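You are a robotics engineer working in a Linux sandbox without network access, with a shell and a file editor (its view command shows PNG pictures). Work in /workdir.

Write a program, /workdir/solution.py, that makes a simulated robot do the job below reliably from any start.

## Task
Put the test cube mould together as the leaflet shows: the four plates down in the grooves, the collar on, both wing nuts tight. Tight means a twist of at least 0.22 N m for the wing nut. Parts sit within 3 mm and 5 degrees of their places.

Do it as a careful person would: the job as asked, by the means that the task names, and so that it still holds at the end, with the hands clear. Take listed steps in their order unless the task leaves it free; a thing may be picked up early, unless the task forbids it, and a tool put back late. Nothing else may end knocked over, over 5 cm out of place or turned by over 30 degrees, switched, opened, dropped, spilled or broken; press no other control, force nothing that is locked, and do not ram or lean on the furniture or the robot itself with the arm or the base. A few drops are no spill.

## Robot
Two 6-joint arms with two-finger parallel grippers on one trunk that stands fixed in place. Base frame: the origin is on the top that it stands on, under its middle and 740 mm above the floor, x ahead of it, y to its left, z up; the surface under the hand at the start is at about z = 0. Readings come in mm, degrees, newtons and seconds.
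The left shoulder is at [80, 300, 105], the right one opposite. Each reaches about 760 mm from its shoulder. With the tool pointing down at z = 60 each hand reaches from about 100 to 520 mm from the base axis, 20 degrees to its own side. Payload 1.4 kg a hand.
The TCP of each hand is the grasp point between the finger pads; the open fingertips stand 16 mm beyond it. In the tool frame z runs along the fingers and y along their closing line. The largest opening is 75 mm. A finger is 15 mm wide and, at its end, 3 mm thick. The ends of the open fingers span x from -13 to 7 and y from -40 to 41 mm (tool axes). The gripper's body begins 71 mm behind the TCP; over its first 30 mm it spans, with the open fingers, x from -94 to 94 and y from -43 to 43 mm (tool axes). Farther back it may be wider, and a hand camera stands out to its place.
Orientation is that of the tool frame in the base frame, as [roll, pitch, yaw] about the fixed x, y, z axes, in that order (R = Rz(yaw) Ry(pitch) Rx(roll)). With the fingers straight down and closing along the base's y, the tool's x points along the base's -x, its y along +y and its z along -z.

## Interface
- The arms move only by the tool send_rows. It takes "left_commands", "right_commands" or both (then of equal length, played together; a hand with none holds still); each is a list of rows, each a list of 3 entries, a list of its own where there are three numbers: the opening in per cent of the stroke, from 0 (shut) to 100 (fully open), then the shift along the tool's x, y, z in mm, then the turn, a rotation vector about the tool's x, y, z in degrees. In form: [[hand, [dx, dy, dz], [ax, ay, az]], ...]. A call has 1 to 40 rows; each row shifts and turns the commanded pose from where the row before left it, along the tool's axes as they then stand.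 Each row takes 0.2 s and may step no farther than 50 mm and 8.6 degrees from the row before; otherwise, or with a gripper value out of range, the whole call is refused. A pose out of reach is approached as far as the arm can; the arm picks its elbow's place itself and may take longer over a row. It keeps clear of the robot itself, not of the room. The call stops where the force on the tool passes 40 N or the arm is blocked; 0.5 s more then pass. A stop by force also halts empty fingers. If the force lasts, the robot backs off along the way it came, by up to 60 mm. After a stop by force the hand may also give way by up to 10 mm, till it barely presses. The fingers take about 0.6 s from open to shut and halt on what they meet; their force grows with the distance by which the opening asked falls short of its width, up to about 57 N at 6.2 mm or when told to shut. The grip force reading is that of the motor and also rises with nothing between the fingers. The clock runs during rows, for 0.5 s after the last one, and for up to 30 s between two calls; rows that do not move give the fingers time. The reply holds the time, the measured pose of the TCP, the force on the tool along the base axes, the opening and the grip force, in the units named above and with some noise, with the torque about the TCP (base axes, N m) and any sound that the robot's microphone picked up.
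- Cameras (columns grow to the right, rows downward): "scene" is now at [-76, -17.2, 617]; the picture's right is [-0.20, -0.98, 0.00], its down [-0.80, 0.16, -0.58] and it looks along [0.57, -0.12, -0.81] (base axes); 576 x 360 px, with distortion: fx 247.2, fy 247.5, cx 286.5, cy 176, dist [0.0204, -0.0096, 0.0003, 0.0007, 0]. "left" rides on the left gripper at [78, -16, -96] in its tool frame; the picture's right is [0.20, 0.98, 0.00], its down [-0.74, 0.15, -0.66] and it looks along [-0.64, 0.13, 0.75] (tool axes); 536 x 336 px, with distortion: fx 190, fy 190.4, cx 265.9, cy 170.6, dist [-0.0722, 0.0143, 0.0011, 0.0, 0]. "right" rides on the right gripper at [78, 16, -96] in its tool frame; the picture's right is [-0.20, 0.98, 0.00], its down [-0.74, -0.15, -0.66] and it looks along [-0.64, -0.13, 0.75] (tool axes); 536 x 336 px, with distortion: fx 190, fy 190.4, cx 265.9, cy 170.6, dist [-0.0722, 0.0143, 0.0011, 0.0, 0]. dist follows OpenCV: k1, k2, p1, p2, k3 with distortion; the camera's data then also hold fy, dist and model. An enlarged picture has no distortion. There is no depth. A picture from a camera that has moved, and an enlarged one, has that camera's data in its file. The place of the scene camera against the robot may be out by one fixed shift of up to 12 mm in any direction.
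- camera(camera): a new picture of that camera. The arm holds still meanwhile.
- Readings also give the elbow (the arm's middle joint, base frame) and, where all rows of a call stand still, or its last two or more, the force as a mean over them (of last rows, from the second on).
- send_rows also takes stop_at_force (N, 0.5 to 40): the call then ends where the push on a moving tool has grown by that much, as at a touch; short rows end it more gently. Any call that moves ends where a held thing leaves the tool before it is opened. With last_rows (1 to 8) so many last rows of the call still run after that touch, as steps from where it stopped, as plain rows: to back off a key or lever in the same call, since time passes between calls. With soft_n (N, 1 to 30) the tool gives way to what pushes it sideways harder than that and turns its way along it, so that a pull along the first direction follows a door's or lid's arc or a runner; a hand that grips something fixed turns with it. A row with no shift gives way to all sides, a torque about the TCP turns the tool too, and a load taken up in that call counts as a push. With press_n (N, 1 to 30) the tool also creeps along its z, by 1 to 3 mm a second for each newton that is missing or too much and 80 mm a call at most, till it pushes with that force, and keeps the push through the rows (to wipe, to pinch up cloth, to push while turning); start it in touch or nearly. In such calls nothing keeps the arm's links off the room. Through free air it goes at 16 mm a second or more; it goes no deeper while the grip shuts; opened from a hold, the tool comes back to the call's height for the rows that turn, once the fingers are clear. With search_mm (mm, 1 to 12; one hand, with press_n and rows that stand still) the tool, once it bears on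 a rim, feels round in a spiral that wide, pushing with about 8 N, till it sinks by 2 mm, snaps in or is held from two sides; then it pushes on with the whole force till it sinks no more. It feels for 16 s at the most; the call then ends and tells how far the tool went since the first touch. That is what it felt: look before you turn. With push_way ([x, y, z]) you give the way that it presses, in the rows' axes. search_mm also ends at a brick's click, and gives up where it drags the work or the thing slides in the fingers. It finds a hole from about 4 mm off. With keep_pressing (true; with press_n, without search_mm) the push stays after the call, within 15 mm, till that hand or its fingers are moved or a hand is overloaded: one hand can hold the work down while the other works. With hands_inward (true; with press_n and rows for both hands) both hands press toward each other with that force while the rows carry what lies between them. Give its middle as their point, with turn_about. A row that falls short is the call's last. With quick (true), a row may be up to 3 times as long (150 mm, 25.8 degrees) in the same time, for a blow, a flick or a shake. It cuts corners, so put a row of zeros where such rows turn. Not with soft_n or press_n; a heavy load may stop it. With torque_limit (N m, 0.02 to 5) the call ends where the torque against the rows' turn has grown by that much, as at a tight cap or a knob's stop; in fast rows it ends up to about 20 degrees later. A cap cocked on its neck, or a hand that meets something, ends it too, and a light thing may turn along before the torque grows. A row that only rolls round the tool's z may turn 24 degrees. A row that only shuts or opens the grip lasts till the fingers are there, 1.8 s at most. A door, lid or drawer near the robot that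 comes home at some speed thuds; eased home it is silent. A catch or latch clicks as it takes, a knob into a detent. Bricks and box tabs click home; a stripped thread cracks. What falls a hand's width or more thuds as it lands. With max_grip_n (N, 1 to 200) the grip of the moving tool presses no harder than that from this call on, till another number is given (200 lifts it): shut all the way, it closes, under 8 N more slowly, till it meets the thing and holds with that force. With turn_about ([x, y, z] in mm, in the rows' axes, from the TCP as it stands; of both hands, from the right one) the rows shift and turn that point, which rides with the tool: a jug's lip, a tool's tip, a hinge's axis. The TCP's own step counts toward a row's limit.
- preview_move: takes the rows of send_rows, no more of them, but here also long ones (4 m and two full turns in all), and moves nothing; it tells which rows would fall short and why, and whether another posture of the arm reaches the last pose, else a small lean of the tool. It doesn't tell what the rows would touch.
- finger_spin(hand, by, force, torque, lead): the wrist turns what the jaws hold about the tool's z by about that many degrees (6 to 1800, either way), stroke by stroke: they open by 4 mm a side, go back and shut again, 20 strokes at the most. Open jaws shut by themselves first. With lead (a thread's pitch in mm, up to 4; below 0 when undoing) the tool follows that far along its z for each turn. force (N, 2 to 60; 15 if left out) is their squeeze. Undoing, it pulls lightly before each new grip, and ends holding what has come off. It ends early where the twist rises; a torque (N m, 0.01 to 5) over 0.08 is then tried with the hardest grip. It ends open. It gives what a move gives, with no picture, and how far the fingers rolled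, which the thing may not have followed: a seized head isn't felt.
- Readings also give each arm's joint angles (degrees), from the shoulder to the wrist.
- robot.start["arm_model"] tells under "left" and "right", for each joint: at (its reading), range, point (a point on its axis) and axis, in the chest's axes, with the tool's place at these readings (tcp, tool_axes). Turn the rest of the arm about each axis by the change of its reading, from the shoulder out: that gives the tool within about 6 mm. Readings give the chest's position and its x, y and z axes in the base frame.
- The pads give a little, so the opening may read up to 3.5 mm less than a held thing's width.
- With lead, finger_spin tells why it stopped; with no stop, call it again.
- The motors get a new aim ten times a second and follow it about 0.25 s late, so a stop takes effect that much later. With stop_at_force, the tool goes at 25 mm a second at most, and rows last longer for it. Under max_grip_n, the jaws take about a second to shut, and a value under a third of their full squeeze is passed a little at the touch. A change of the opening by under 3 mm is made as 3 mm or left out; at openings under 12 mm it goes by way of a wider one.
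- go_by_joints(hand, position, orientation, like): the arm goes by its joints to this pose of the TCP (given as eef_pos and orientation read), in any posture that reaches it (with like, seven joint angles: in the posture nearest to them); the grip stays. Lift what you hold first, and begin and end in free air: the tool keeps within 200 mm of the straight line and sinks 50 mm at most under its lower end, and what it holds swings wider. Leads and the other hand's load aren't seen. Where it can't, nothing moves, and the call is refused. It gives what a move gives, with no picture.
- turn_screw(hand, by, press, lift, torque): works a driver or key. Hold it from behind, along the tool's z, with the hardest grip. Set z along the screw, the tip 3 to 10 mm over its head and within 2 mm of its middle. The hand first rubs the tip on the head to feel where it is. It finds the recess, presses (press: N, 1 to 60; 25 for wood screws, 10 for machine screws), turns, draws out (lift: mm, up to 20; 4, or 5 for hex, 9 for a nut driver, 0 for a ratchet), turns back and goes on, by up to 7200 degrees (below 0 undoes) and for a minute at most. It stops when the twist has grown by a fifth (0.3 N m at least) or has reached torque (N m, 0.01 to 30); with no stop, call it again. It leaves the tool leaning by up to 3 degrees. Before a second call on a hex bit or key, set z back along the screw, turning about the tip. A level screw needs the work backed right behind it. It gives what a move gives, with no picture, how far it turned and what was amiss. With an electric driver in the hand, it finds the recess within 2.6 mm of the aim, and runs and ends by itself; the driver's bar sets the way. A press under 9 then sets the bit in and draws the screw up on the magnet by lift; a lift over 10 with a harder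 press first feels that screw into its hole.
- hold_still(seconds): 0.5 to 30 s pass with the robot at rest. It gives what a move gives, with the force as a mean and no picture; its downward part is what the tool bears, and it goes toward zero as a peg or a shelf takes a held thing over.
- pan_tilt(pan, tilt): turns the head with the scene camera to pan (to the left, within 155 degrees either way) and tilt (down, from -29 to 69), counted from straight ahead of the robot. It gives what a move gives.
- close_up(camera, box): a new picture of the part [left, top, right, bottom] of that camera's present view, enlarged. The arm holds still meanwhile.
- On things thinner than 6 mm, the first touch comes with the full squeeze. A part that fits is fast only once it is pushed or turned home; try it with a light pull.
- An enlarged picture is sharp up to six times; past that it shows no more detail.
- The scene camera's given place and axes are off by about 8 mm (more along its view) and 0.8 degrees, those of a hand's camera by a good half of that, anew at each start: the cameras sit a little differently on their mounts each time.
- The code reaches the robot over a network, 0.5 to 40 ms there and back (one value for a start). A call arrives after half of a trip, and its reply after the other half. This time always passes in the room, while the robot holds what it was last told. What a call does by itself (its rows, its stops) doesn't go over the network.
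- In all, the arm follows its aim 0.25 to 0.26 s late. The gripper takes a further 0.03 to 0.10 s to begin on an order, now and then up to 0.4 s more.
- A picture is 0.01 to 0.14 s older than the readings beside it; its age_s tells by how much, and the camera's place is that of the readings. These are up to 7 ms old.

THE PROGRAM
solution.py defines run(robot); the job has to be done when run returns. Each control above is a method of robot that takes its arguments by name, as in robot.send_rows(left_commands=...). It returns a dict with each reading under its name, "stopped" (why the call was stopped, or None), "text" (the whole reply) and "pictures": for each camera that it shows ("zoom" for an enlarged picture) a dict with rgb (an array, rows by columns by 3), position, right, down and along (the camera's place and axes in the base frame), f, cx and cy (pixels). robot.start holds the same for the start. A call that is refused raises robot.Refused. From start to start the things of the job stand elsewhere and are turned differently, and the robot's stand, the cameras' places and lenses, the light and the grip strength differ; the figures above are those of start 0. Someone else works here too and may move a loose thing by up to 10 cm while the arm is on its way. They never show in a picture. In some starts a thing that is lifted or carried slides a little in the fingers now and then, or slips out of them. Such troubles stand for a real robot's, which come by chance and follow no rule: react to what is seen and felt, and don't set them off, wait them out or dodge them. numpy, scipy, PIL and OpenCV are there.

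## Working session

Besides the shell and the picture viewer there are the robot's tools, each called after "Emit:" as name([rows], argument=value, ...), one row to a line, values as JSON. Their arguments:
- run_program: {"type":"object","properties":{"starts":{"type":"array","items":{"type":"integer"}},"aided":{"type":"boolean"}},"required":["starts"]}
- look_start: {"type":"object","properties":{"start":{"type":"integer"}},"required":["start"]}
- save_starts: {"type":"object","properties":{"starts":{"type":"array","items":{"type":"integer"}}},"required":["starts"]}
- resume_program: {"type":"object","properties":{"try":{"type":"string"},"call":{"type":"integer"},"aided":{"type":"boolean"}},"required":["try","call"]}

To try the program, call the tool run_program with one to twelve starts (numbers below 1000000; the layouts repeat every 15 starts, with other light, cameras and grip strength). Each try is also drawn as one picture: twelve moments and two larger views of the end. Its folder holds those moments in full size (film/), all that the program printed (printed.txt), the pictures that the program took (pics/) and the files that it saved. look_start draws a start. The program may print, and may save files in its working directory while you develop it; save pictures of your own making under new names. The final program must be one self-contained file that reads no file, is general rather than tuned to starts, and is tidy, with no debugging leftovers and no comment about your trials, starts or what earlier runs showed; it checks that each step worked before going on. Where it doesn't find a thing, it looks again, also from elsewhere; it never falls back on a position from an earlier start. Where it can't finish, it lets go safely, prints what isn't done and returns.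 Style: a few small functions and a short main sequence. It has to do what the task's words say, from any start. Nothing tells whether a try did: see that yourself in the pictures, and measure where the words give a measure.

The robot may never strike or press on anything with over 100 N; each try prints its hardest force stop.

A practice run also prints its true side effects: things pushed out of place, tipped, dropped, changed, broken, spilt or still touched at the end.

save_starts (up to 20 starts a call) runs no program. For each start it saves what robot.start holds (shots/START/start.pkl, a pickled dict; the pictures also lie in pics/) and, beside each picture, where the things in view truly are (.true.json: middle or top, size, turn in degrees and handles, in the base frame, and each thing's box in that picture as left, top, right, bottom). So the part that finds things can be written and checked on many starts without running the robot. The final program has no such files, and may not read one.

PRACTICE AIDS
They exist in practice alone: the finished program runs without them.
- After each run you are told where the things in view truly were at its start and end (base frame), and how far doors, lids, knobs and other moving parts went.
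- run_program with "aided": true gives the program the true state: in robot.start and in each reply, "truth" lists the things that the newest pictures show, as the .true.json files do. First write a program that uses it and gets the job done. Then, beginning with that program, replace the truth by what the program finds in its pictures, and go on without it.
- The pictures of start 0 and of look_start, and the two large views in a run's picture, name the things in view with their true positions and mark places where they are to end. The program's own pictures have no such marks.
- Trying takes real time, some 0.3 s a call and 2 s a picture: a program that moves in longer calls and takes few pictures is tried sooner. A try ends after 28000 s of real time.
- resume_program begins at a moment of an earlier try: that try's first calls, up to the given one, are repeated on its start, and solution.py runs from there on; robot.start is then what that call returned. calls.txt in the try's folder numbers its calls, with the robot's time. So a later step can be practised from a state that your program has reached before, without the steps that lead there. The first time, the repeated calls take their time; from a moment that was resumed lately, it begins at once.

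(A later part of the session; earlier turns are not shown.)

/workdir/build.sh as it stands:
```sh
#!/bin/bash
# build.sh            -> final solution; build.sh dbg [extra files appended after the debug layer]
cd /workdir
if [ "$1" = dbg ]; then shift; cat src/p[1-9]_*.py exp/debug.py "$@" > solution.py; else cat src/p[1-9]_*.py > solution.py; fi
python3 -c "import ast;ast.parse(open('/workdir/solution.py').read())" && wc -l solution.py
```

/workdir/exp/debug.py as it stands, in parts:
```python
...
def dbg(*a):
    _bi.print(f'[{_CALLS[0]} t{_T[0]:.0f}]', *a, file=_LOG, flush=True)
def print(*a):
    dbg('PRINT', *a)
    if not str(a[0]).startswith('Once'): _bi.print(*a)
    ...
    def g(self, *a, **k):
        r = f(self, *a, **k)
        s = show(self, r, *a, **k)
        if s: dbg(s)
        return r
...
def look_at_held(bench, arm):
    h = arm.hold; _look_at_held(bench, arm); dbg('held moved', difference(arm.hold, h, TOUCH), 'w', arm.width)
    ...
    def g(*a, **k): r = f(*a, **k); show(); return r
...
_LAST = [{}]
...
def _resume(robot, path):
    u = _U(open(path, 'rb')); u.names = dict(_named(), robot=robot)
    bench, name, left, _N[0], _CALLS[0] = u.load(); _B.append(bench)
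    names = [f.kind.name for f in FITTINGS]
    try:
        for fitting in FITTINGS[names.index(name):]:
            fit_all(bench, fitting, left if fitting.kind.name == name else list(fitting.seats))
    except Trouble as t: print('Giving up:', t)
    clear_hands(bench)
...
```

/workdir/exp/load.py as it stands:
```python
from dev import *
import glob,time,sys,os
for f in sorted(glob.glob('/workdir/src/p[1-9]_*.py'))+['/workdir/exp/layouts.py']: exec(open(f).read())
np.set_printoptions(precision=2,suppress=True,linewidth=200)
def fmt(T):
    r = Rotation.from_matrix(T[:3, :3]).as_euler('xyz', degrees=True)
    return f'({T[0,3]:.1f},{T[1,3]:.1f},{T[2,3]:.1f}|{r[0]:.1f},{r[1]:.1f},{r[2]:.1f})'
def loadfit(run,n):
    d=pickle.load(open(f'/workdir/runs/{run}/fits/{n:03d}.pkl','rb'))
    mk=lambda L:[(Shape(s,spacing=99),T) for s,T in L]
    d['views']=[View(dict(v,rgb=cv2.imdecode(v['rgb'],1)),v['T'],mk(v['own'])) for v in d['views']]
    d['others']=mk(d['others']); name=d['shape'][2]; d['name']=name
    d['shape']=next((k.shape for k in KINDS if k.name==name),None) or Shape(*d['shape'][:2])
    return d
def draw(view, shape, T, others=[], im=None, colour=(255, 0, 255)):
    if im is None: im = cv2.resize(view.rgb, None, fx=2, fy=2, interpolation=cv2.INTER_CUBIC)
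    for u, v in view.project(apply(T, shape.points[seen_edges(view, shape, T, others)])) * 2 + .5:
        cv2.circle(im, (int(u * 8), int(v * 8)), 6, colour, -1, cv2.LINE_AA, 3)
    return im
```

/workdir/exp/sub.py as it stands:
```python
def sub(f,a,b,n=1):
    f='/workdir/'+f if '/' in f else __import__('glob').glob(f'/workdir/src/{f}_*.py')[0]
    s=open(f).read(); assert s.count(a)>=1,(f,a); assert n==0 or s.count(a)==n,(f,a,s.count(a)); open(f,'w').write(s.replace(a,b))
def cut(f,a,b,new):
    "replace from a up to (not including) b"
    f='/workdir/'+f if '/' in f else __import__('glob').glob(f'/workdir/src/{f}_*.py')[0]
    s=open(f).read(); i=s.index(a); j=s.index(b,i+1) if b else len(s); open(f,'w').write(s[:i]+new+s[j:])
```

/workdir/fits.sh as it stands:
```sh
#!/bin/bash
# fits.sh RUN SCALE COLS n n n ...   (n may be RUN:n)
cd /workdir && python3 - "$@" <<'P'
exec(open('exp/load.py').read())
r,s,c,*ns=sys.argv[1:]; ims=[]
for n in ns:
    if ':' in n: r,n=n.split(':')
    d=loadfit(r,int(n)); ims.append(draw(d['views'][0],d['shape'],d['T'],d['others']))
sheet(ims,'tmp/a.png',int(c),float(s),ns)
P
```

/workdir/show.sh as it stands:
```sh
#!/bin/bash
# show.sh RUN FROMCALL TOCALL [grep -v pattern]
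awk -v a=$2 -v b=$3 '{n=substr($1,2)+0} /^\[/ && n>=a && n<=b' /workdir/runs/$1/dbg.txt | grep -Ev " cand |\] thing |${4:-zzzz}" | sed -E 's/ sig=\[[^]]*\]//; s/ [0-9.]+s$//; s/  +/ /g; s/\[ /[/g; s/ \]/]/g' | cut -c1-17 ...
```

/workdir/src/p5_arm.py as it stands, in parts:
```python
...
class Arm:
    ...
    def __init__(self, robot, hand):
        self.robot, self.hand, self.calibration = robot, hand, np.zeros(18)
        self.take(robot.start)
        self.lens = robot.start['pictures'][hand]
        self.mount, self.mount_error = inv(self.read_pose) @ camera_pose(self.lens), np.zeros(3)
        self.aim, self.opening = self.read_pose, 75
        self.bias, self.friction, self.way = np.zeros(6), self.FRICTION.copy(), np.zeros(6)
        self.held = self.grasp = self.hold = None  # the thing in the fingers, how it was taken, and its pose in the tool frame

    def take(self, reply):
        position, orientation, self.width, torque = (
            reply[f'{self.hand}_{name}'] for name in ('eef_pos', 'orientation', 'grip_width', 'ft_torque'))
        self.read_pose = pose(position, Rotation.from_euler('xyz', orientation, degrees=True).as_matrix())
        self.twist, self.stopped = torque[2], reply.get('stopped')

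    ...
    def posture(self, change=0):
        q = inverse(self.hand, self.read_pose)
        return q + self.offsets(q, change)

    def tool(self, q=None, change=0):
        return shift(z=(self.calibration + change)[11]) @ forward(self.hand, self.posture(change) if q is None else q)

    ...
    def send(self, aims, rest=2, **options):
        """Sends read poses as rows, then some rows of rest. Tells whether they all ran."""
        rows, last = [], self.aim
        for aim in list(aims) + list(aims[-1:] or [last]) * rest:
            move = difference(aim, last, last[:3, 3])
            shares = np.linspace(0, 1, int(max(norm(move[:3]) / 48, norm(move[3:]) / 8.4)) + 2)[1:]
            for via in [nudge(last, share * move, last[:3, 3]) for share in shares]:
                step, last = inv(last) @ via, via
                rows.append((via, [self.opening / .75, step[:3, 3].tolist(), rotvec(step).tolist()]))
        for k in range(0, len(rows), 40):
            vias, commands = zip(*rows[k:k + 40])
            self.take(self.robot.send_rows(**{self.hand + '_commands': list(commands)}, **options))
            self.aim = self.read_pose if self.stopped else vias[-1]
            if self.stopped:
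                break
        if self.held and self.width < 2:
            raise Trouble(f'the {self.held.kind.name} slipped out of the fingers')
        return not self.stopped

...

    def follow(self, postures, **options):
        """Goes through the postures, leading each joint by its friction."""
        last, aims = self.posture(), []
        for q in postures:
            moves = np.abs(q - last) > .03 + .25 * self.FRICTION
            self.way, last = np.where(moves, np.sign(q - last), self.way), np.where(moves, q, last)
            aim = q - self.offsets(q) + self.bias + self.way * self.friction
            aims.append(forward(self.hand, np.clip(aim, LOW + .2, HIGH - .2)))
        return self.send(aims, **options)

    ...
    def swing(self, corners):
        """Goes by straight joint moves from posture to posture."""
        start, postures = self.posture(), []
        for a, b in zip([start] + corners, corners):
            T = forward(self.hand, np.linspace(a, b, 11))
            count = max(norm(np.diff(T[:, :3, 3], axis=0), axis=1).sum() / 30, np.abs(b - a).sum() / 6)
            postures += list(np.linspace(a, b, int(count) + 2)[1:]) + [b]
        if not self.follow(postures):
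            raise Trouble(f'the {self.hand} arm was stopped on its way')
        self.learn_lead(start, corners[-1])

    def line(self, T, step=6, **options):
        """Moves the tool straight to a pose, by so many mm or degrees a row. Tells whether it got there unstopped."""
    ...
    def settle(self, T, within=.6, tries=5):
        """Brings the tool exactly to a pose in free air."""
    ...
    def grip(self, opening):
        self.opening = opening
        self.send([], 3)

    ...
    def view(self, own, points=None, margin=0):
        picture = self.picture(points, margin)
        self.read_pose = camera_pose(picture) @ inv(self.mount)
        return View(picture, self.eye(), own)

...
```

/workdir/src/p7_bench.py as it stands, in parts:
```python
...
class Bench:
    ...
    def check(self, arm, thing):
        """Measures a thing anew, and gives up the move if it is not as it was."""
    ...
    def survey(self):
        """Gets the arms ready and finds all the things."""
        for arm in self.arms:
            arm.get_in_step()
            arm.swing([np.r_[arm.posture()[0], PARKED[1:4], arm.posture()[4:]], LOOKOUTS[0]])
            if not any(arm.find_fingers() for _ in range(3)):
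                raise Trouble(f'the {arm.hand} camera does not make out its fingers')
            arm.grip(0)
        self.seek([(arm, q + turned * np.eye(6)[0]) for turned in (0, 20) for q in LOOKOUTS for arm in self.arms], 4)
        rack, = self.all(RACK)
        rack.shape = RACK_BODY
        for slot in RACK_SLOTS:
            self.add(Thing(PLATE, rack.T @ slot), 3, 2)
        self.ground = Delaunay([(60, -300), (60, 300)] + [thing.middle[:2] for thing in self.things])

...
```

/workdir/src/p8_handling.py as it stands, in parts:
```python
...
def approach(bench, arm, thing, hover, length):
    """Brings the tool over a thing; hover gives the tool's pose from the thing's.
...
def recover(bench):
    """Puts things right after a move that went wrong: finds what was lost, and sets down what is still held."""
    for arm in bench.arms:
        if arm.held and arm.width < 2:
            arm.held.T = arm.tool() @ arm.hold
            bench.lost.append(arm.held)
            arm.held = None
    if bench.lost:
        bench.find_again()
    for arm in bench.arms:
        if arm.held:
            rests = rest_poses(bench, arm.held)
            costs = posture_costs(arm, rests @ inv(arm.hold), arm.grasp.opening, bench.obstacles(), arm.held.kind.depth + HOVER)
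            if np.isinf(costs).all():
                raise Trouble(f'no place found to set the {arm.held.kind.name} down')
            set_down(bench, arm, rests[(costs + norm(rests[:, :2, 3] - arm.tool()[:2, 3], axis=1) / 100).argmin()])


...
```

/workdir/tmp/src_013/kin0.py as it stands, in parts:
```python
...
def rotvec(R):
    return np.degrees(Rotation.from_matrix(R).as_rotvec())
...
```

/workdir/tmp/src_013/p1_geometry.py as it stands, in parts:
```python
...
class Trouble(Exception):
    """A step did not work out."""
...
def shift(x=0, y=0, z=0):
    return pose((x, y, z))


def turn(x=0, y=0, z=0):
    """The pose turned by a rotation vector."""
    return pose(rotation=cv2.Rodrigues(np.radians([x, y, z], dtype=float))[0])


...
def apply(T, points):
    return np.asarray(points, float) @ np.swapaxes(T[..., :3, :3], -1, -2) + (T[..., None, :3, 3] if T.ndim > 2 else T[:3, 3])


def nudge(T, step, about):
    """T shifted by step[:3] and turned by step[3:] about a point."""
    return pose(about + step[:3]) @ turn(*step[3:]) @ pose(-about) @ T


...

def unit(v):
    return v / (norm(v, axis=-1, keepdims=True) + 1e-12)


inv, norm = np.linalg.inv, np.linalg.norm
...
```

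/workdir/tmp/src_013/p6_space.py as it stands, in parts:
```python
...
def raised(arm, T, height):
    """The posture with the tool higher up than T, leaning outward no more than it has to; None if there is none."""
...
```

```bash
cd /workdir && ./fits.sh 015_start4 0.6 2 173 175 209 212 && ./show.sh 015_start4 739 830 'swing|notch|nut sc=0.[0-4]' | cut -c1-150 | head -50
```

```text
[739 t1763] STOPPED send_rows stopped in row 10 (left hand): the held thing left the tool; the commanded pose is now the measured one
[739 t1763] TROUBLE the nut slipped out of the fingers
[739 t1763] PRINT Once more: the nut slipped out of the fingers
[744 t1785] fit#214 mould sc=0.62 su=488 (223.7,44.8,2.7|-0.5,1.3,-88.8) d=[10.3 23.1 2.8 1.2 0.2 -4.]
[748 t1785] fit#218 nut sc=0.70 su=39 (129.9,145.1,4.4|88.1,-5.5,-70.0) d=[-60.3 -27.1 -3.2 -5.8 1.2 25.3]
[752 t1802] fit#219 mould sc=0.38 su=192 (224.4,36.5,15.0|-0.1,2.4,-87.0) d=[10.8 14. 15. 2.3 -0.1 -2.2]
[760 t1813] fit#224 mould sc=0.28 su=343 (226.2,-16.1,20.5|2.2,-4.5,-88.0) d=[10.6 -33.4 20.4 -4.4 -2.9 -3.]
[768 t1829] fit#229 mould sc=0.52 su=609 (228.4,42.7,3.3|1.7,2.1,-88.8) d=[13.3 20.4 3.2 2.2 -2.1 -4.]
[776 t1848] fit#234 mould sc=0.46 su=368 (226.1,39.0,-9.0|2.5,0.5,-87.9) d=[10.4 17.9 -9. 0.6 -2.9 -3.1]
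[804 t1921] fit#245 mould sc=0.57 su=332 (224.7,31.3,4.7|-1.4,-0.3,-88.3) d=[12. 10.9 4.7 -0.4 0.9 -3.5]
[808 t1921] fit#249 nut sc=0.61 su=14 (246.7,182.3,12.3|90.6,3.8,-79.2) d=[-28.2 30.8 4.2 3.8 -0.1 5.6]
[808 t1921] plan nut at [113.9 135.9 9.5] relays=False: cost 2.3 left grasp 5 -> 5
[808 t1921] plan nut at [237.5 176.4 8.4] relays=False: cost inf left grasp 0 -> 0
[809 t1928] grip left 57 -> 56.9 force 0.1
[812 t1937] fit#250 nut sc=0.76 su=22 (131.0,136.5,11.0|90.1,-9.8,-70.8) d=[5.8 -3.3 1.5 0. -0.8 -1.5]
[814 t1940] fit#251 nut sc=0.77 su=9 (129.4,138.4,10.0|89.7,-8.9,-70.4) d=[1.5 -0.7 0.5 0.5 0.1 0.1]
[815 t1941] line left {'stop_at_force': 25} miss [-0.3 0.1 -0.3 0.1 -0.1 -0.3] F=[1. -0.1 1.6] w=56.9 
[815 t1941] settle left (109.6,134.1,39.4|-170.5,19.4,-157.2) miss [-0.3 0.1 -0.3 0.1 -0.1 -0.3]
[816 t1943] line left {'stop_at_force': 22} miss [-0.3 3.2 1.6 0.8 0. -0.2] F=[-2. 0. 17.6] w=56.7 
[817 t1944] line left miss [-0.3 3. 1.7 0.7 0.1 -0.1] F=[-1.5 -0.5 16.5] w=56.7 
[818 t1945] line left miss [-0.4 3.5 1.2 0.9 0.1 -0.2] F=[-1.5 1.5 22.8] w=56.7 
[818 t1945] settle left (109.6,134.1,21.4|-170.5,19.4,-157.2) miss [-0.4 3.5 1.2 0.9 0.1 -0.2]
[819 t1947] grip left 0 -> 37.6 force 58.3
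[820 t1949] line left miss [1.1 -7.7 1.1 -1.7 -0.1 0.1] F=[-0.2 -2.4 -0.5] w=37.6 
[821 t1949] fit#252 nut sc=0.63 su=30 (131.0,129.3,38.4|90.7,-13.1,-75.5) d=[1.7 -0.6 -0.2 -1.7 -2.3 -5.]
[821 t1949] fit#253 nut sc=0.74 su=30 (133.3,129.7,37.3|92.4,-15.3,-78.6) d=[3.9 0.2 -1.7 -3.4 -4.4 -7.7]
[821 t1949] held moved [-2.9 -0.1 3.1 7.1 -1.5 6.1] w 37.6
[824 t1963] fit#254 mould sc=0.35 su=71 (217.1,25.8,-8.5|0.3,1.2,-85.1) d=[3.3 4.3 -8.5 1.2 -0.6 -0.3]
[825 t1963] fit#255 mould sc=0.78 su=19 (224.0,42.8,-0.1|-0.9,-0.1,-89.2) d=[11. 22.3 -0.1 -0.1 0.5 -4.4]
[826 t1963] fit#256 nut sc=0.78 su=3 (208.6,137.8,99.3|-1.2,-3.1,-7.9) d=[0.1 0.4 0.5 -0.5 -1.4 0.8]
[826 t1963] fit#257 nut sc=0.77 su=1 (209.0,138.2,100.0|-1.4,-3.3,-7.6) d=[0.4 0.8 1.2 -0.8 -1.7 1.1]
[826 t1963] held moved [0.4 0.3 -0.6 1.2 0.3 1.2] w 38.1
[827 t1967] STOPPED send_rows stopped in row 6 (left hand): the held thing left the tool; the commanded pose is now the measured one
[827 t1967] line left {'stop_at_force': 25} miss [-1.4 -5.6 2.3 -1.3 -4. 0.4] F=[0. -0.9 0.2] w=3.4 stopped in row 6 (left hand): the held thing left 
[827 t1967] TROUBLE the left hand met something
[827 t1967] PRINT Once more: the left hand met something
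[828 t1972] STOPPED send_rows stopped in row 12 (left hand): the held thing left the tool; the commanded pose is now the measured one
[828 t1972] TROUBLE the nut slipped out of the fingers
[828 t1972] PRINT Once more: the nut slipped out of the fingers
```

View /workdir/tmp/a.png

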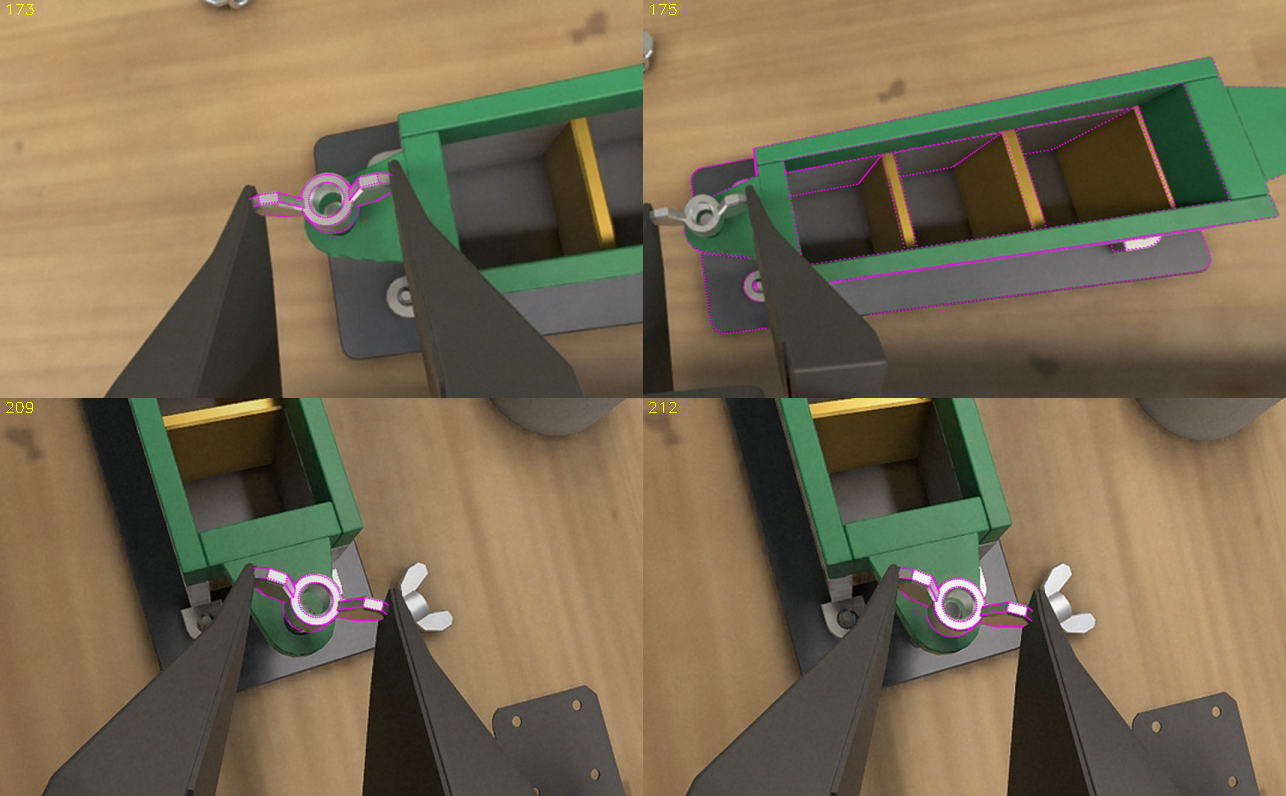

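```bash
cd /workdir && ./show.sh 015_start1 376 414 'notch|plan' | cut -c1-150
```

```text
[376 t821] text: send_rows left hand out of reach, approached as far as the arm can: row 1 (row 1: joint 4 at its end (1 is at the shoulder); short by
[376 t821] line left {'stop_at_force': 25} miss [23.5 -29.6 98. -0.4 -8.8 -0.7] F=[-0.4 0.5 -1.8] w=57.0 
[377 t822] text: send_rows left hand out of reach, approached as far as the arm can: row 1 (row 1: joint 4 at its end (1 is at the shoulder); short by
[377 t822] line left {'stop_at_force': 25} miss [25.1 -30.5 108.1 -0.2 -10.4 -0.8] F=[8.4 0.7 2.1] w=57.0 
[378 t823] text: send_rows left hand out of reach, approached as far as the arm can: row 1 (row 1: joint 4 at its end (1 is at the shoulder); short by
[378 t823] line left {'stop_at_force': 25} miss [23.7 -30.9 116.8 -0. -11.4 -0.8] F=[8.7 0.9 3.3] w=57.0 
[379 t824] text: send_rows left hand out of reach, approached as far as the arm can: row 1 (row 1: joint 4 at its end (1 is at the shoulder); short by
[379 t824] line left {'stop_at_force': 25} miss [28. -31.9 124.7 0.2 -13.1 -1.] F=[3.3 0.2 0.1] w=57.0 
[380 t824] text: send_rows left hand out of reach, approached as far as the arm can: row 1 (row 1: joint 4 at its end (1 is at the shoulder); short by
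[380 t824] line left {'stop_at_force': 25} miss [26.7 -32.3 131.6 0.3 -13.9 -1.1] F=[-2.9 0. -3.2] w=57.0 
[380 t824] settle left (489.2,388.3,37.5|179.2,-0.4,140.6) miss [26.7 -32.3 131.6 0.3 -13.9 -1.1]
[381 t825] text: send_rows left hand out of reach, approached as far as the arm can: row 1 (row 1: joint 4 at its end (1 is at the shoulder); short by
[381 t825] line left {'stop_at_force': 22} miss [28.3 -33.1 157.1 0.5 -15.2 -1.3] F=[-2.4 0.6 -2.8] w=57.0 
[382 t826] text: send_rows left hand out of reach, approached as far as the arm can: row 1 (row 1: joint 4 at its end (1 is at the shoulder); short by
[382 t826] line left {'stop_at_force': 25} miss [25.2 -33.6 165.1 0.8 -15.9 -1.4] F=[-0.6 0.7 -2.6] w=57.0 
[383 t827] text: send_rows left hand out of reach, approached as far as the arm can: row 1 (row 1: joint 4 at its end (1 is at the shoulder); short by
[383 t827] line left {'stop_at_force': 25} miss [24.4 -33.7 173.9 1. -17.2 -1.4] F=[7.2 0.5 3.7] w=57.0 
[383 t827] settle left (489.2,388.3,19.5|179.2,-0.4,140.6) miss [24.4 -33.7 173.9 1. -17.2 -1.4]
[384 t829] grip left 0 -> 0.0 force 39.5
[385 t830] grip left 57 -> 57.0 force 0.1
[386 t831] text: send_rows left hand out of reach, approached as far as the arm can: row 1 (row 1: joint 4 at its end (1 is at the shoulder); short by
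[386 t831] line left miss [28.4 -33.1 158.1 1.3 -19.6 -1.3] F=[-2.4 -0.1 -3.4] w=57.0 
[386 t831] TROUBLE the nut was not caught
[386 t831] PRINT Once more: the nut was not caught
[386 t831] TROUBLE no way found to move a nut
[386 t831] PRINT Once more: no way found to move a nut
[387 t835] text: send_rows left hand out of reach, approached as far as the arm can: row 1 (row 1: joint 4 at its end (1 is at the shoulder); short by
[388 t836] text: send_rows left hand out of reach, approached as far as the arm can: row 2 (row 2: joint 4 at its end (1 is at the shoulder); short by
[388 t836] swing left n=1 to [-35. -15. 85. 80. 57. 103.] miss [31.9 53.8 -53.7 9. 34.2 -144.3]
[389 t840] swing right n=1 to [34. -15. 85. 80. 57. 103.] miss [-0.5 -0.2 0.5 0.9 -1.2 -1.2]
[391 t840] fit#124 mould sc=0.73 su=12 (348.4,252.4,6.5|-0.2,0.0,173.7) d=[2.1 1.7 7.1 0.2 -0.3 0.2]
[392 t840] fit#125 nut sc=0.68 su=16 (133.2,141.1,6.9|83.2,9.5,-95.8) d=[-1.3 -5. 0.3 9.8 6.3 -4.9]
[393 t846] swing right n=1 to [-35. -15. 85. 80. 57. 103.] miss [0.9 -0.1 0.1 -1.5 2.1 2.2]
[394 t848] grip left 57 -> 57.0 force 0.2
[395 t850] text: send_rows left hand out of reach, approached as far as the arm can: row 11 (row 11: joint 6 at its end (1 is at the shoulder); short 
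[396 t852] text: send_rows left hand out of reach, approached as far as the arm can: row 4 (row 4: joint 6 at its end (1 is at the shoulder); short by
[397 t853] swing left n=1 to [73.2 -15.5 123.1 76. 105.8 66.8] miss [-71.1 22.4 -8.2 -51.7 -4.5 -181.8]
[398 t853] fit#126 nut sc=0.00 su=0 (133.3,141.1,6.8|83.2,9.5,-95.8) d=None
[399 t853] fit#127 nut sc=0.00 su=0 (133.3,141.1,6.8|83.2,9.5,-95.8) d=None
[399 t853] TROUBLE the nut is not where it was
[399 t853] PRINT Once more: the nut is not where it was
[400 t854] text: send_rows left hand out of reach, approached as far as the arm can: row 1 (row 1: joint 6 at its end (1 is at the shoulder); short by
[402 t863] swing left n=1 to [-35. -15. 85. 80. 57. 103.] miss [40.9 21.1 -7.8 -3.6 38.6 -69.8]
[404 t878] swing right n=1 to [77. -15. 85. 80. 123. -103.] miss [-0.4 0.6 -0.3 0.3 -1.1 -0.5]
[406 t878] fit#128 mould sc=0.75 su=5 (354.5,247.6,3.1|0.5,0.6,173.2) d=[7.7 -2.8 3.7 -0.5 -0.8 -0.4]
[407 t878] fit#129 nut sc=0.19 su=1 (228.0,328.1,-0.1|0.1,-0.0,47.0) d=[-1.6 -9.2 -0.1 0.1 0.1 1.1]
[408 t878] fit#130 nut sc=0.94 su=0 (517.7,308.8,0.0|0.0,0.0,-115.6) d=[-2. 1.5 0. 0. -0. 1.4]
[410 t896] swing right n=1 to [-35. -15. 85. 80. 57. 103.] miss [0.2 -0.3 -0.3 0.3 0.5 0.]
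[411 t897] grip left 57 -> 57.0 force 0.0
[412 t901] STOPPED send_rows stopped in row 16 (left hand): the force on the tool passed its limit at 42 N (the readings are from after the stop); the
[412 t901] text: send_rows stops so far: 1, the hardest at 42 N
[412 t901] TROUBLE the left arm was stopped on its way
[412 t901] PRINT Once more: the left arm was stopped on its way
[413 t903] text: send_rows stops so far: 1, the hardest at 42 N
[413 t903] grip left 57 -> 57.0 force 0.1
[414 t904] STOPPED send_rows stopped in row 4 (left hand): the force on the tool passed its limit at 64 N (the readings are from after the stop); the 
[414 t904] text: send_rows stops so far: 2, the hardest at 64 N
[414 t904] TROUBLE the left arm was stopped on its way
[414 t904] PRINT Once more: the left arm was stopped on its way
```

View /workdir/runs/015_start1/film.png

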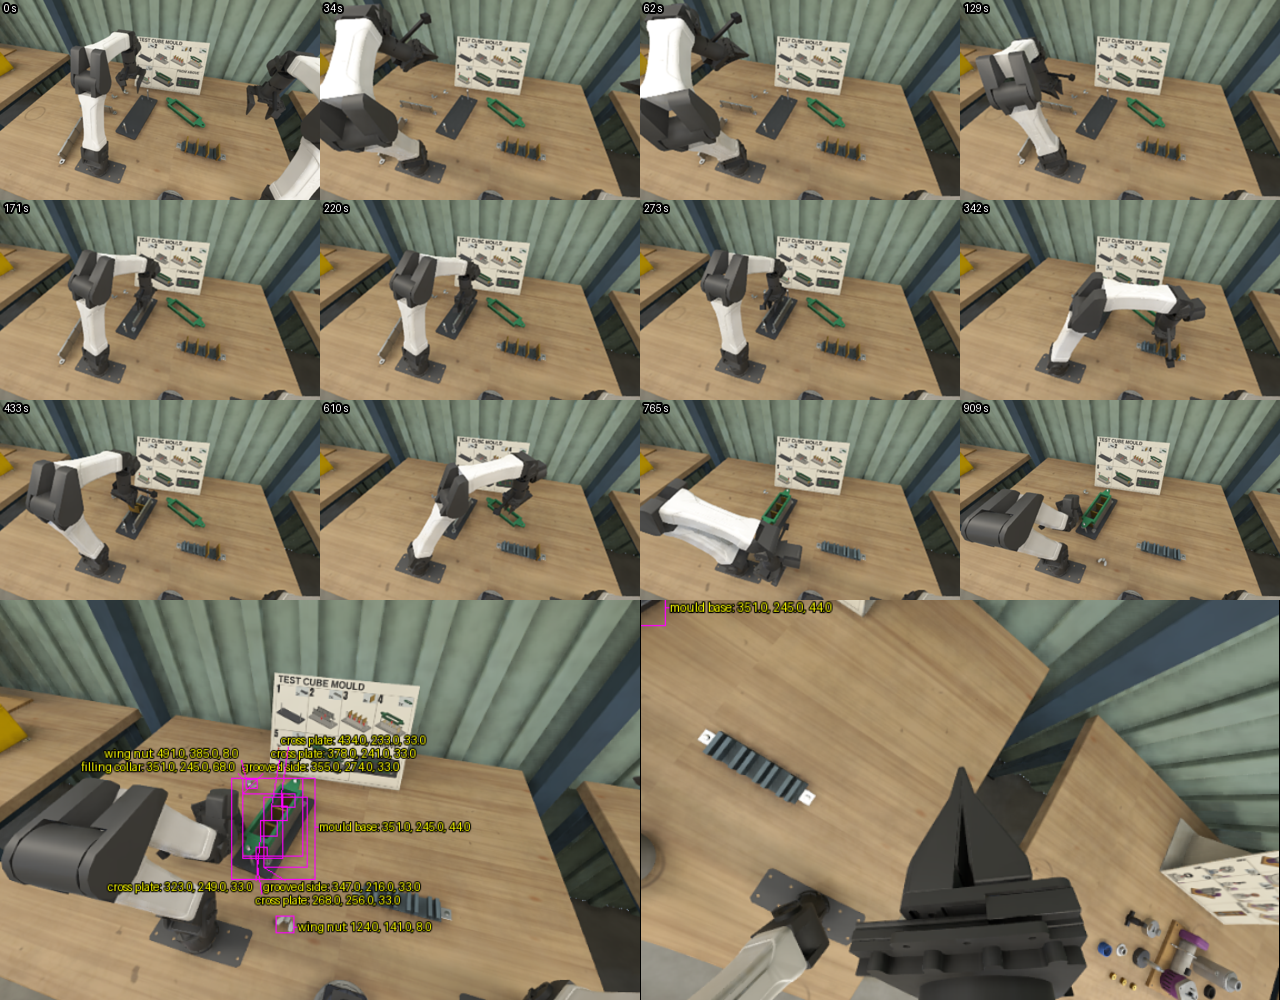

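```bash
cd /workdir && ./show.sh 015_start1 362 375 'notch|plan' | cut -c1-150; grep -m3 "out of reach" runs/015_start1/dbg.txt | cut -c1-420; grep -c "out of reach" runs/015_start4/dbg.txt; sed -n '370,378p' runs/015_start1/calls.txt | cut -c1-300; ./fits.sh 015_start1 0.5 2 125 130
```

```text
[362 t776] fit#118 nut sc=0.63 su=30 (133.4,138.1,7.2|88.6,15.6,-96.6) d=[1.3 -2.2 -0.5 15.7 -0.8 2.5]
[362 t776] TROUBLE no way found to move a nut
[362 t776] PRINT Once more: no way found to move a nut
[365 t800] swing left n=2 to [-32.6 -15. 85. 80. 57. 103.] miss [6.8 2. -4.4 0.9 1.4 5.9]
[367 t800] fit#119 mould sc=0.72 su=7 (349.7,249.7,0.7|-0.0,0.0,173.5) d=[3.4 -1. 1.3 0. -0.3 -0.]
[368 t800] fit#120 nut sc=0.28 su=3 (247.0,-160.1,-0.2|0.8,2.3,37.5) d=[0.1 15.2 -0.2 -0.6 2.4 8.8]
[369 t800] fit#121 nut sc=0.71 su=2 (475.0,400.0,8.1|90.0,-0.9,50.7) d=[-3.1 2.6 0.1 0.7 -0.5 -12.7]
[370 t807] grip left 57 -> 57.0 force 0.1
[372 t818] swing left n=1 to [-7.1 44.1 49.4 82.9 90.8 -46.4] miss [3. 3.6 -12.3 6.4 -0.9 2.6]
[373 t818] fit#122 nut sc=0.67 su=2 (473.2,400.8,6.3|90.6,-0.7,50.7) d=[-1.8 0.8 -1.9 0.3 0.7 0.]
[374 t820] text: send_rows left hand out of reach, approached as far as the arm can: row 1 (row 1: joint 4 at its end (1 is at the shoulder); short by
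[374 t820] swing left n=1 to [-7.1 47. 56.1 76.5 90.8 -46.4] miss [3.3 0.8 -21.5 12.4 -1. 2.8]
[375 t820] fit#123 nut sc=0.67 su=1 (475.3,400.3,7.5|90.4,-0.8,50.6) d=[0.3 0.1 -0.1 -0. 0.1 -0.1]
[356 t769]    text: send_rows left hand out of reach, approached as far as the arm can: row 1 (row 1: the arm would meet the robot's body; short by 3.0 mm and 0.0 degrees)
[374 t820]    text: send_rows left hand out of reach, approached as far as the arm can: row 1 (row 1: joint 4 at its end (1 is at the shoulder); short by 13.0 mm and 2.0 degrees)
[376 t821]    text: send_rows left hand out of reach, approached as far as the arm can: row 1 (row 1: joint 4 at its end (1 is at the shoulder); short by 33.0 mm and 3.0 degrees)
0
370 806.6 s send_rows
371 815.4 s send_rows
372 818.5 s send_rows
373 818.6 s close_up
374 819.6 s send_rows
375 819.6 s close_up
376 820.8 s send_rows
377 821.8 s send_rows
378 822.8 s send_rows
```

View /workdir/tmp/a.png

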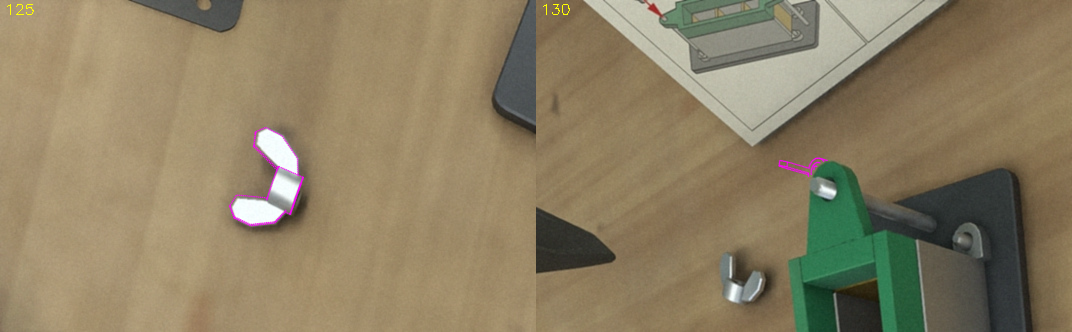

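```bash
cd /workdir
python3 - <<'E'
exec(open('/workdir/exp/sub.py').read())
sub('p5',"""        self.aim, self.opening = self.read_pose, 75
""","""        self.aim, self.in_step, self.opening = self.read_pose, False, 75
""")
sub('p5',"""        position, orientation, self.width, torque = (
            reply[f'{self.hand}_{name}'] for name in ('eef_pos', 'orientation', 'grip_width', 'ft_torque'))
""","""        position, orientation, self.joints, self.width, torque = (
            reply[f'{self.hand}_{name}'] for name in ('eef_pos', 'orientation', 'joint angles', 'grip_width', 'ft_torque'))
""")
cut('p5',"            self.take(self.robot.send_rows(","    def follow(",'''            reply = self.robot.send_rows(**{self.hand + '_commands': list(commands)}, **options)
            self.take(reply)
            fell_short = 'out of reach' in reply['text']
            self.aim = self.read_pose if self.stopped or fell_short else vias[-1]
            self.in_step &= not fell_short
            if self.held and (self.width < self.grasp.width / 2 or 'left the tool' in str(self.stopped)):
                self.slipped, self.held = self.held, None
                raise Trouble(f'the {self.slipped.kind.name} slipped out of the fingers')
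            if fell_short:
                raise Trouble(f'the {self.hand} arm fell short of its aim')
            if self.stopped:
                return False
        return True

    def get_in_step(self):
        """Makes the commanded pose, which the rows count from, a known one."""
        orientation = Rotation.from_matrix(self.aim[:3, :3]).as_euler('xyz', degrees=True)
        self.take(self.robot.go_by_joints(hand=self.hand, position=self.aim[:3, 3].tolist(), orientation=orientation.tolist(), like=self.joints))
        self.in_step = True

''')
sub('p5',"""        self.held = self.grasp = self.hold = None  # the thing in the fingers, how it was taken, and its pose in the tool frame
""","""        self.held = self.grasp = self.hold = None  # the thing in the fingers, how it was taken, and its pose in the tool frame
        self.slipped = None  # the thing that has just left them
""")
sub('p1','''def unit(v):''','''def levelled(T, about):
    """T turned about a point so that its steepest axis stands exactly upright."""
    axis = T[:3, np.abs(T[2, :3]).argmax()]
    return nudge(T, np.r_[0, 0, 0, np.degrees(np.cross(axis * np.sign(axis[2]), (0, 0, 1)))], about)


def unit(v):''')
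E
python3 - <<'E'
import pickle
d=pickle.load(open('/workdir/shots/0/start.pkl','rb')); print([k for k in d]); print(d['left_joint angles'], type(d['left_joint angles']))
E
ls runs/015_start4/states | head -40; sed -n '86,90p' runs/015_start4/calls.txt
```

```text
['stopped', 'text', 'time', 'left_eef_pos', 'left_orientation', 'left_ft_force', 'left_ft_torque', 'left_grip_width', 'left_gripper_force', 'left_joint angles', 'left_elbow', 'right_eef_pos', 'right_orientation', 'right_ft_force', 'right_ft_torque', 'right_grip_width', 'right_gripper_force', 'right_joint angles', 'right_elbow', 'chest position', 'chest axes', 'head pan, tilt', 'pictures', 'arm_model']
[0.3, 24.6, 0.0, 75.8, 79.1, 89.5, 0.8] <class 'list'>
0032_side2.pkl
0060_side1.pkl
0060_side2.pkl
0088_plate4.pkl
0088_side1.pkl
0157_plate4.pkl
0225_plate4.pkl
0290_plate4.pkl
0353_plate3.pkl
0353_plate4.pkl
0392_plate2.pkl
0392_plate3.pkl
0424_plate1.pkl
0424_plate2.pkl
0445_plate1.pkl
0509_plate1.pkl
0539_collar1.pkl
0539_plate1.pkl
0571_collar1.pkl
0571_nut2.pkl
0636_nut2.pkl
0704_nut2.pkl
0808_nut2.pkl
0852_nut2.pkl
86 161.3 s send_rows
87 163.6 s send_rows
88 163.6 s close_up
89 173.1 s send_rows
90 176.4 s send_rows
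```

```bash
cd /workdir && python3 - <<'E'
exec(open('/workdir/exp/sub.py').read())
sub('p5','''        """Goes by straight joint moves from posture to posture."""
''','''        """Goes by straight joint moves from posture to posture."""
        if not self.in_step:
            self.get_in_step()
''')
sub('p7',"""            arm.get_in_step()
""","")
sub('p8',"""        if arm.held and arm.width < 2:
            arm.held.T = arm.tool() @ arm.hold
            bench.lost.append(arm.held)
            arm.held = None
""","""        if arm.slipped:
            arm.slipped.T = arm.tool() @ arm.hold
            bench.lost.append(arm.slipped)
            arm.slipped = None
            arm.grip(arm.grasp.opening)
            arm.swing([q for q in [raised(arm, arm.tool(), 60)] if q is not None] or [arm.posture()])
""")
sub('exp/debug.py',"""_B.append(bench)
    names""","""_B.append(bench)
    for a in bench.arms:
        for k, v in dict(in_step=True, slipped=None).items(): a.__dict__.setdefault(k, v)
    names""")
E
cat > exp/xp1.py <<'E'
RESUME = '/workdir/runs/015_start4/states/0088_plate4.pkl'
class Done(Exception): pass
def insert(bench, arm, fitting, place):
    mould = bench.mould
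    def P(v, s, r, roll, pitch, yaw=0, err=(0, 0, 0)):
        "vertex (s,r) at v (mirrored), seat frame"
        return shift(s * v[0] + err[0], r * v[1] + err[1], 50 + v[2]) @ turn(z=yaw + err[2]) @ turn(y=s * pitch) @ turn(x=-r * roll) @ shift(-27.4 * s, -2.9 * r)
    approach(bench, arm, mould, lambda T: T @ place @ shift(z=64) @ inv(arm.hold), 55)
    look_at_held(bench, arm)
    seat = mould.T @ place
    def state(tag, s, r, pic=False):
        Q = inv(seat) @ arm.tool() @ arm.hold
        a, b = apply(Q, [(27.4 * s, 2.9 * r, 0), (-27.4 * s, 2.9 * r, 0)]) * (s, r, 1) - (0, 0, 50)
        dbg(f'X {tag} low={a} high={b} rot={rotvec(Q)} F={np.array(_LAST[0].get(arm.hand + "_ft_force"))}')
        if pic:
            v = bench.view(arm, apply(seat, [(x, y, 50) for x in (-35, 35) for y in (-8, 8)]), 6)
            cv2.imwrite(f'x{_CALLS[0]}_{tag}.jpg', v.rgb[..., ::-1])
    def go(T, step=1): arm.line(seat @ T @ inv(arm.hold), step)
    for s, r, err, pic in [(-1, 1, (0, 0, 0), 1), (1, 1, (0, 0, 0), 1), (1, -1, (0, 0, 0), 0), (-1, -1, (0, 0, 0), 0)] + \
            [(s, 1, e, 0) for e in ((1.5, 0, 0), (-1.5, 0, 0), (0, 2, 0), (0, -2, 0), (0, 0, 2), (0, 0, -2)) for s in (-1, 1)]:
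        dbg(f'X ---- s={s} r={r} err={err}')
        go(P((26.3, .5, 8), s, r, 12, 6, err=err), 6)
        arm.settle(seat @ P((26.3, .5, 3), s, r, 12, 6, err=err) @ inv(arm.hold), .7, 3)
        for tag, v, roll, pitch in (('down', (26.3, .5, -2), 12, 6), ('rim', (26.3, 5, -4), 12, 6), ('out', (28.3, 4.5, -4), 12, 6), ('flat', (28.3, 4.5, -4.5), 12, 0), ('upright', (27.7, 3.5, -9), 0, 0)):
            go(P(v, s, r, roll, pitch, err=err)); state(tag, s, r, pic)
        go(shift(z=14) @ inv(seat) @ arm.tool() @ arm.hold, 3)
        if pic: bench.check(arm, mould); look_at_held(bench, arm); seat = mould.T @ place
    bench.check(arm, mould); look_at_held(bench, arm)
    raise Done()
E
./build.sh dbg exp/xp1.py
```

```text
1674 solution.py
```

Emit:
resume_program(try="015_start4", call=88)

```text
start 4: the program ran to its end; ended at 719 s after 318 calls; force stops 0; side effects: mould plate0 is still touched; picture: runs/016_start4/film.png
truly, at the start (base frame, mm): mould base middle [214.0, 20.0, 44.0], turned -86.0 degrees; grooved side middle [365.0, 277.0, 25.0], turned -1.0 degrees; grooved side middle [216.0, 352.0, 25.0], turned -93.0 degrees; cross plate middle [235.0, -224.0, 29.0], turned -90.0 degrees; cross plate middle [235.0, -268.0, 29.0], turned -90.0 degrees; cross plate middle [235.0, -312.0, 29.0], turned -90.0 degrees; cross plate middle [235.0, -356.0, 29.0], turned -90.0 degrees; filling collar middle [439.0, -203.0, 10.0], turned -73.0 degrees; wing nut middle [413.0, 43.0, 8.0], turned -116.0 degrees; wing nut middle [353.0, 200.0, 8.0], turned 118.0 degrees; leaflet middle [664.0, 71.0, 133.0], turned -92.0 degrees
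truly, at the end (base frame, mm): mould base middle [214.0, 20.0, 44.0], turned -86.0 degrees; grooved side middle [244.0, 22.0, 33.0], turned -86.0 degrees; grooved side middle [185.0, 17.0, 33.0], turned 95.0 degrees; cross plate middle [213.0, 48.0, 94.0], turned 92.0 degrees; cross plate middle [235.0, -268.0, 29.0], turned -90.0 degrees; cross plate middle [235.0, -312.0, 29.0], turned -90.0 degrees; cross plate middle [235.0, -356.0, 29.0], turned -90.0 degrees; filling collar middle [439.0, -203.0, 10.0], turned -73.0 degrees; wing nut middle [413.0, 43.0, 8.0], turned -116.0 degrees; wing nut middle [353.0, 200.0, 8.0], turned 118.0 degrees; leaflet middle [664.0, 71.0, 133.0], turned -92.0 degrees
<run_path>.Done
```

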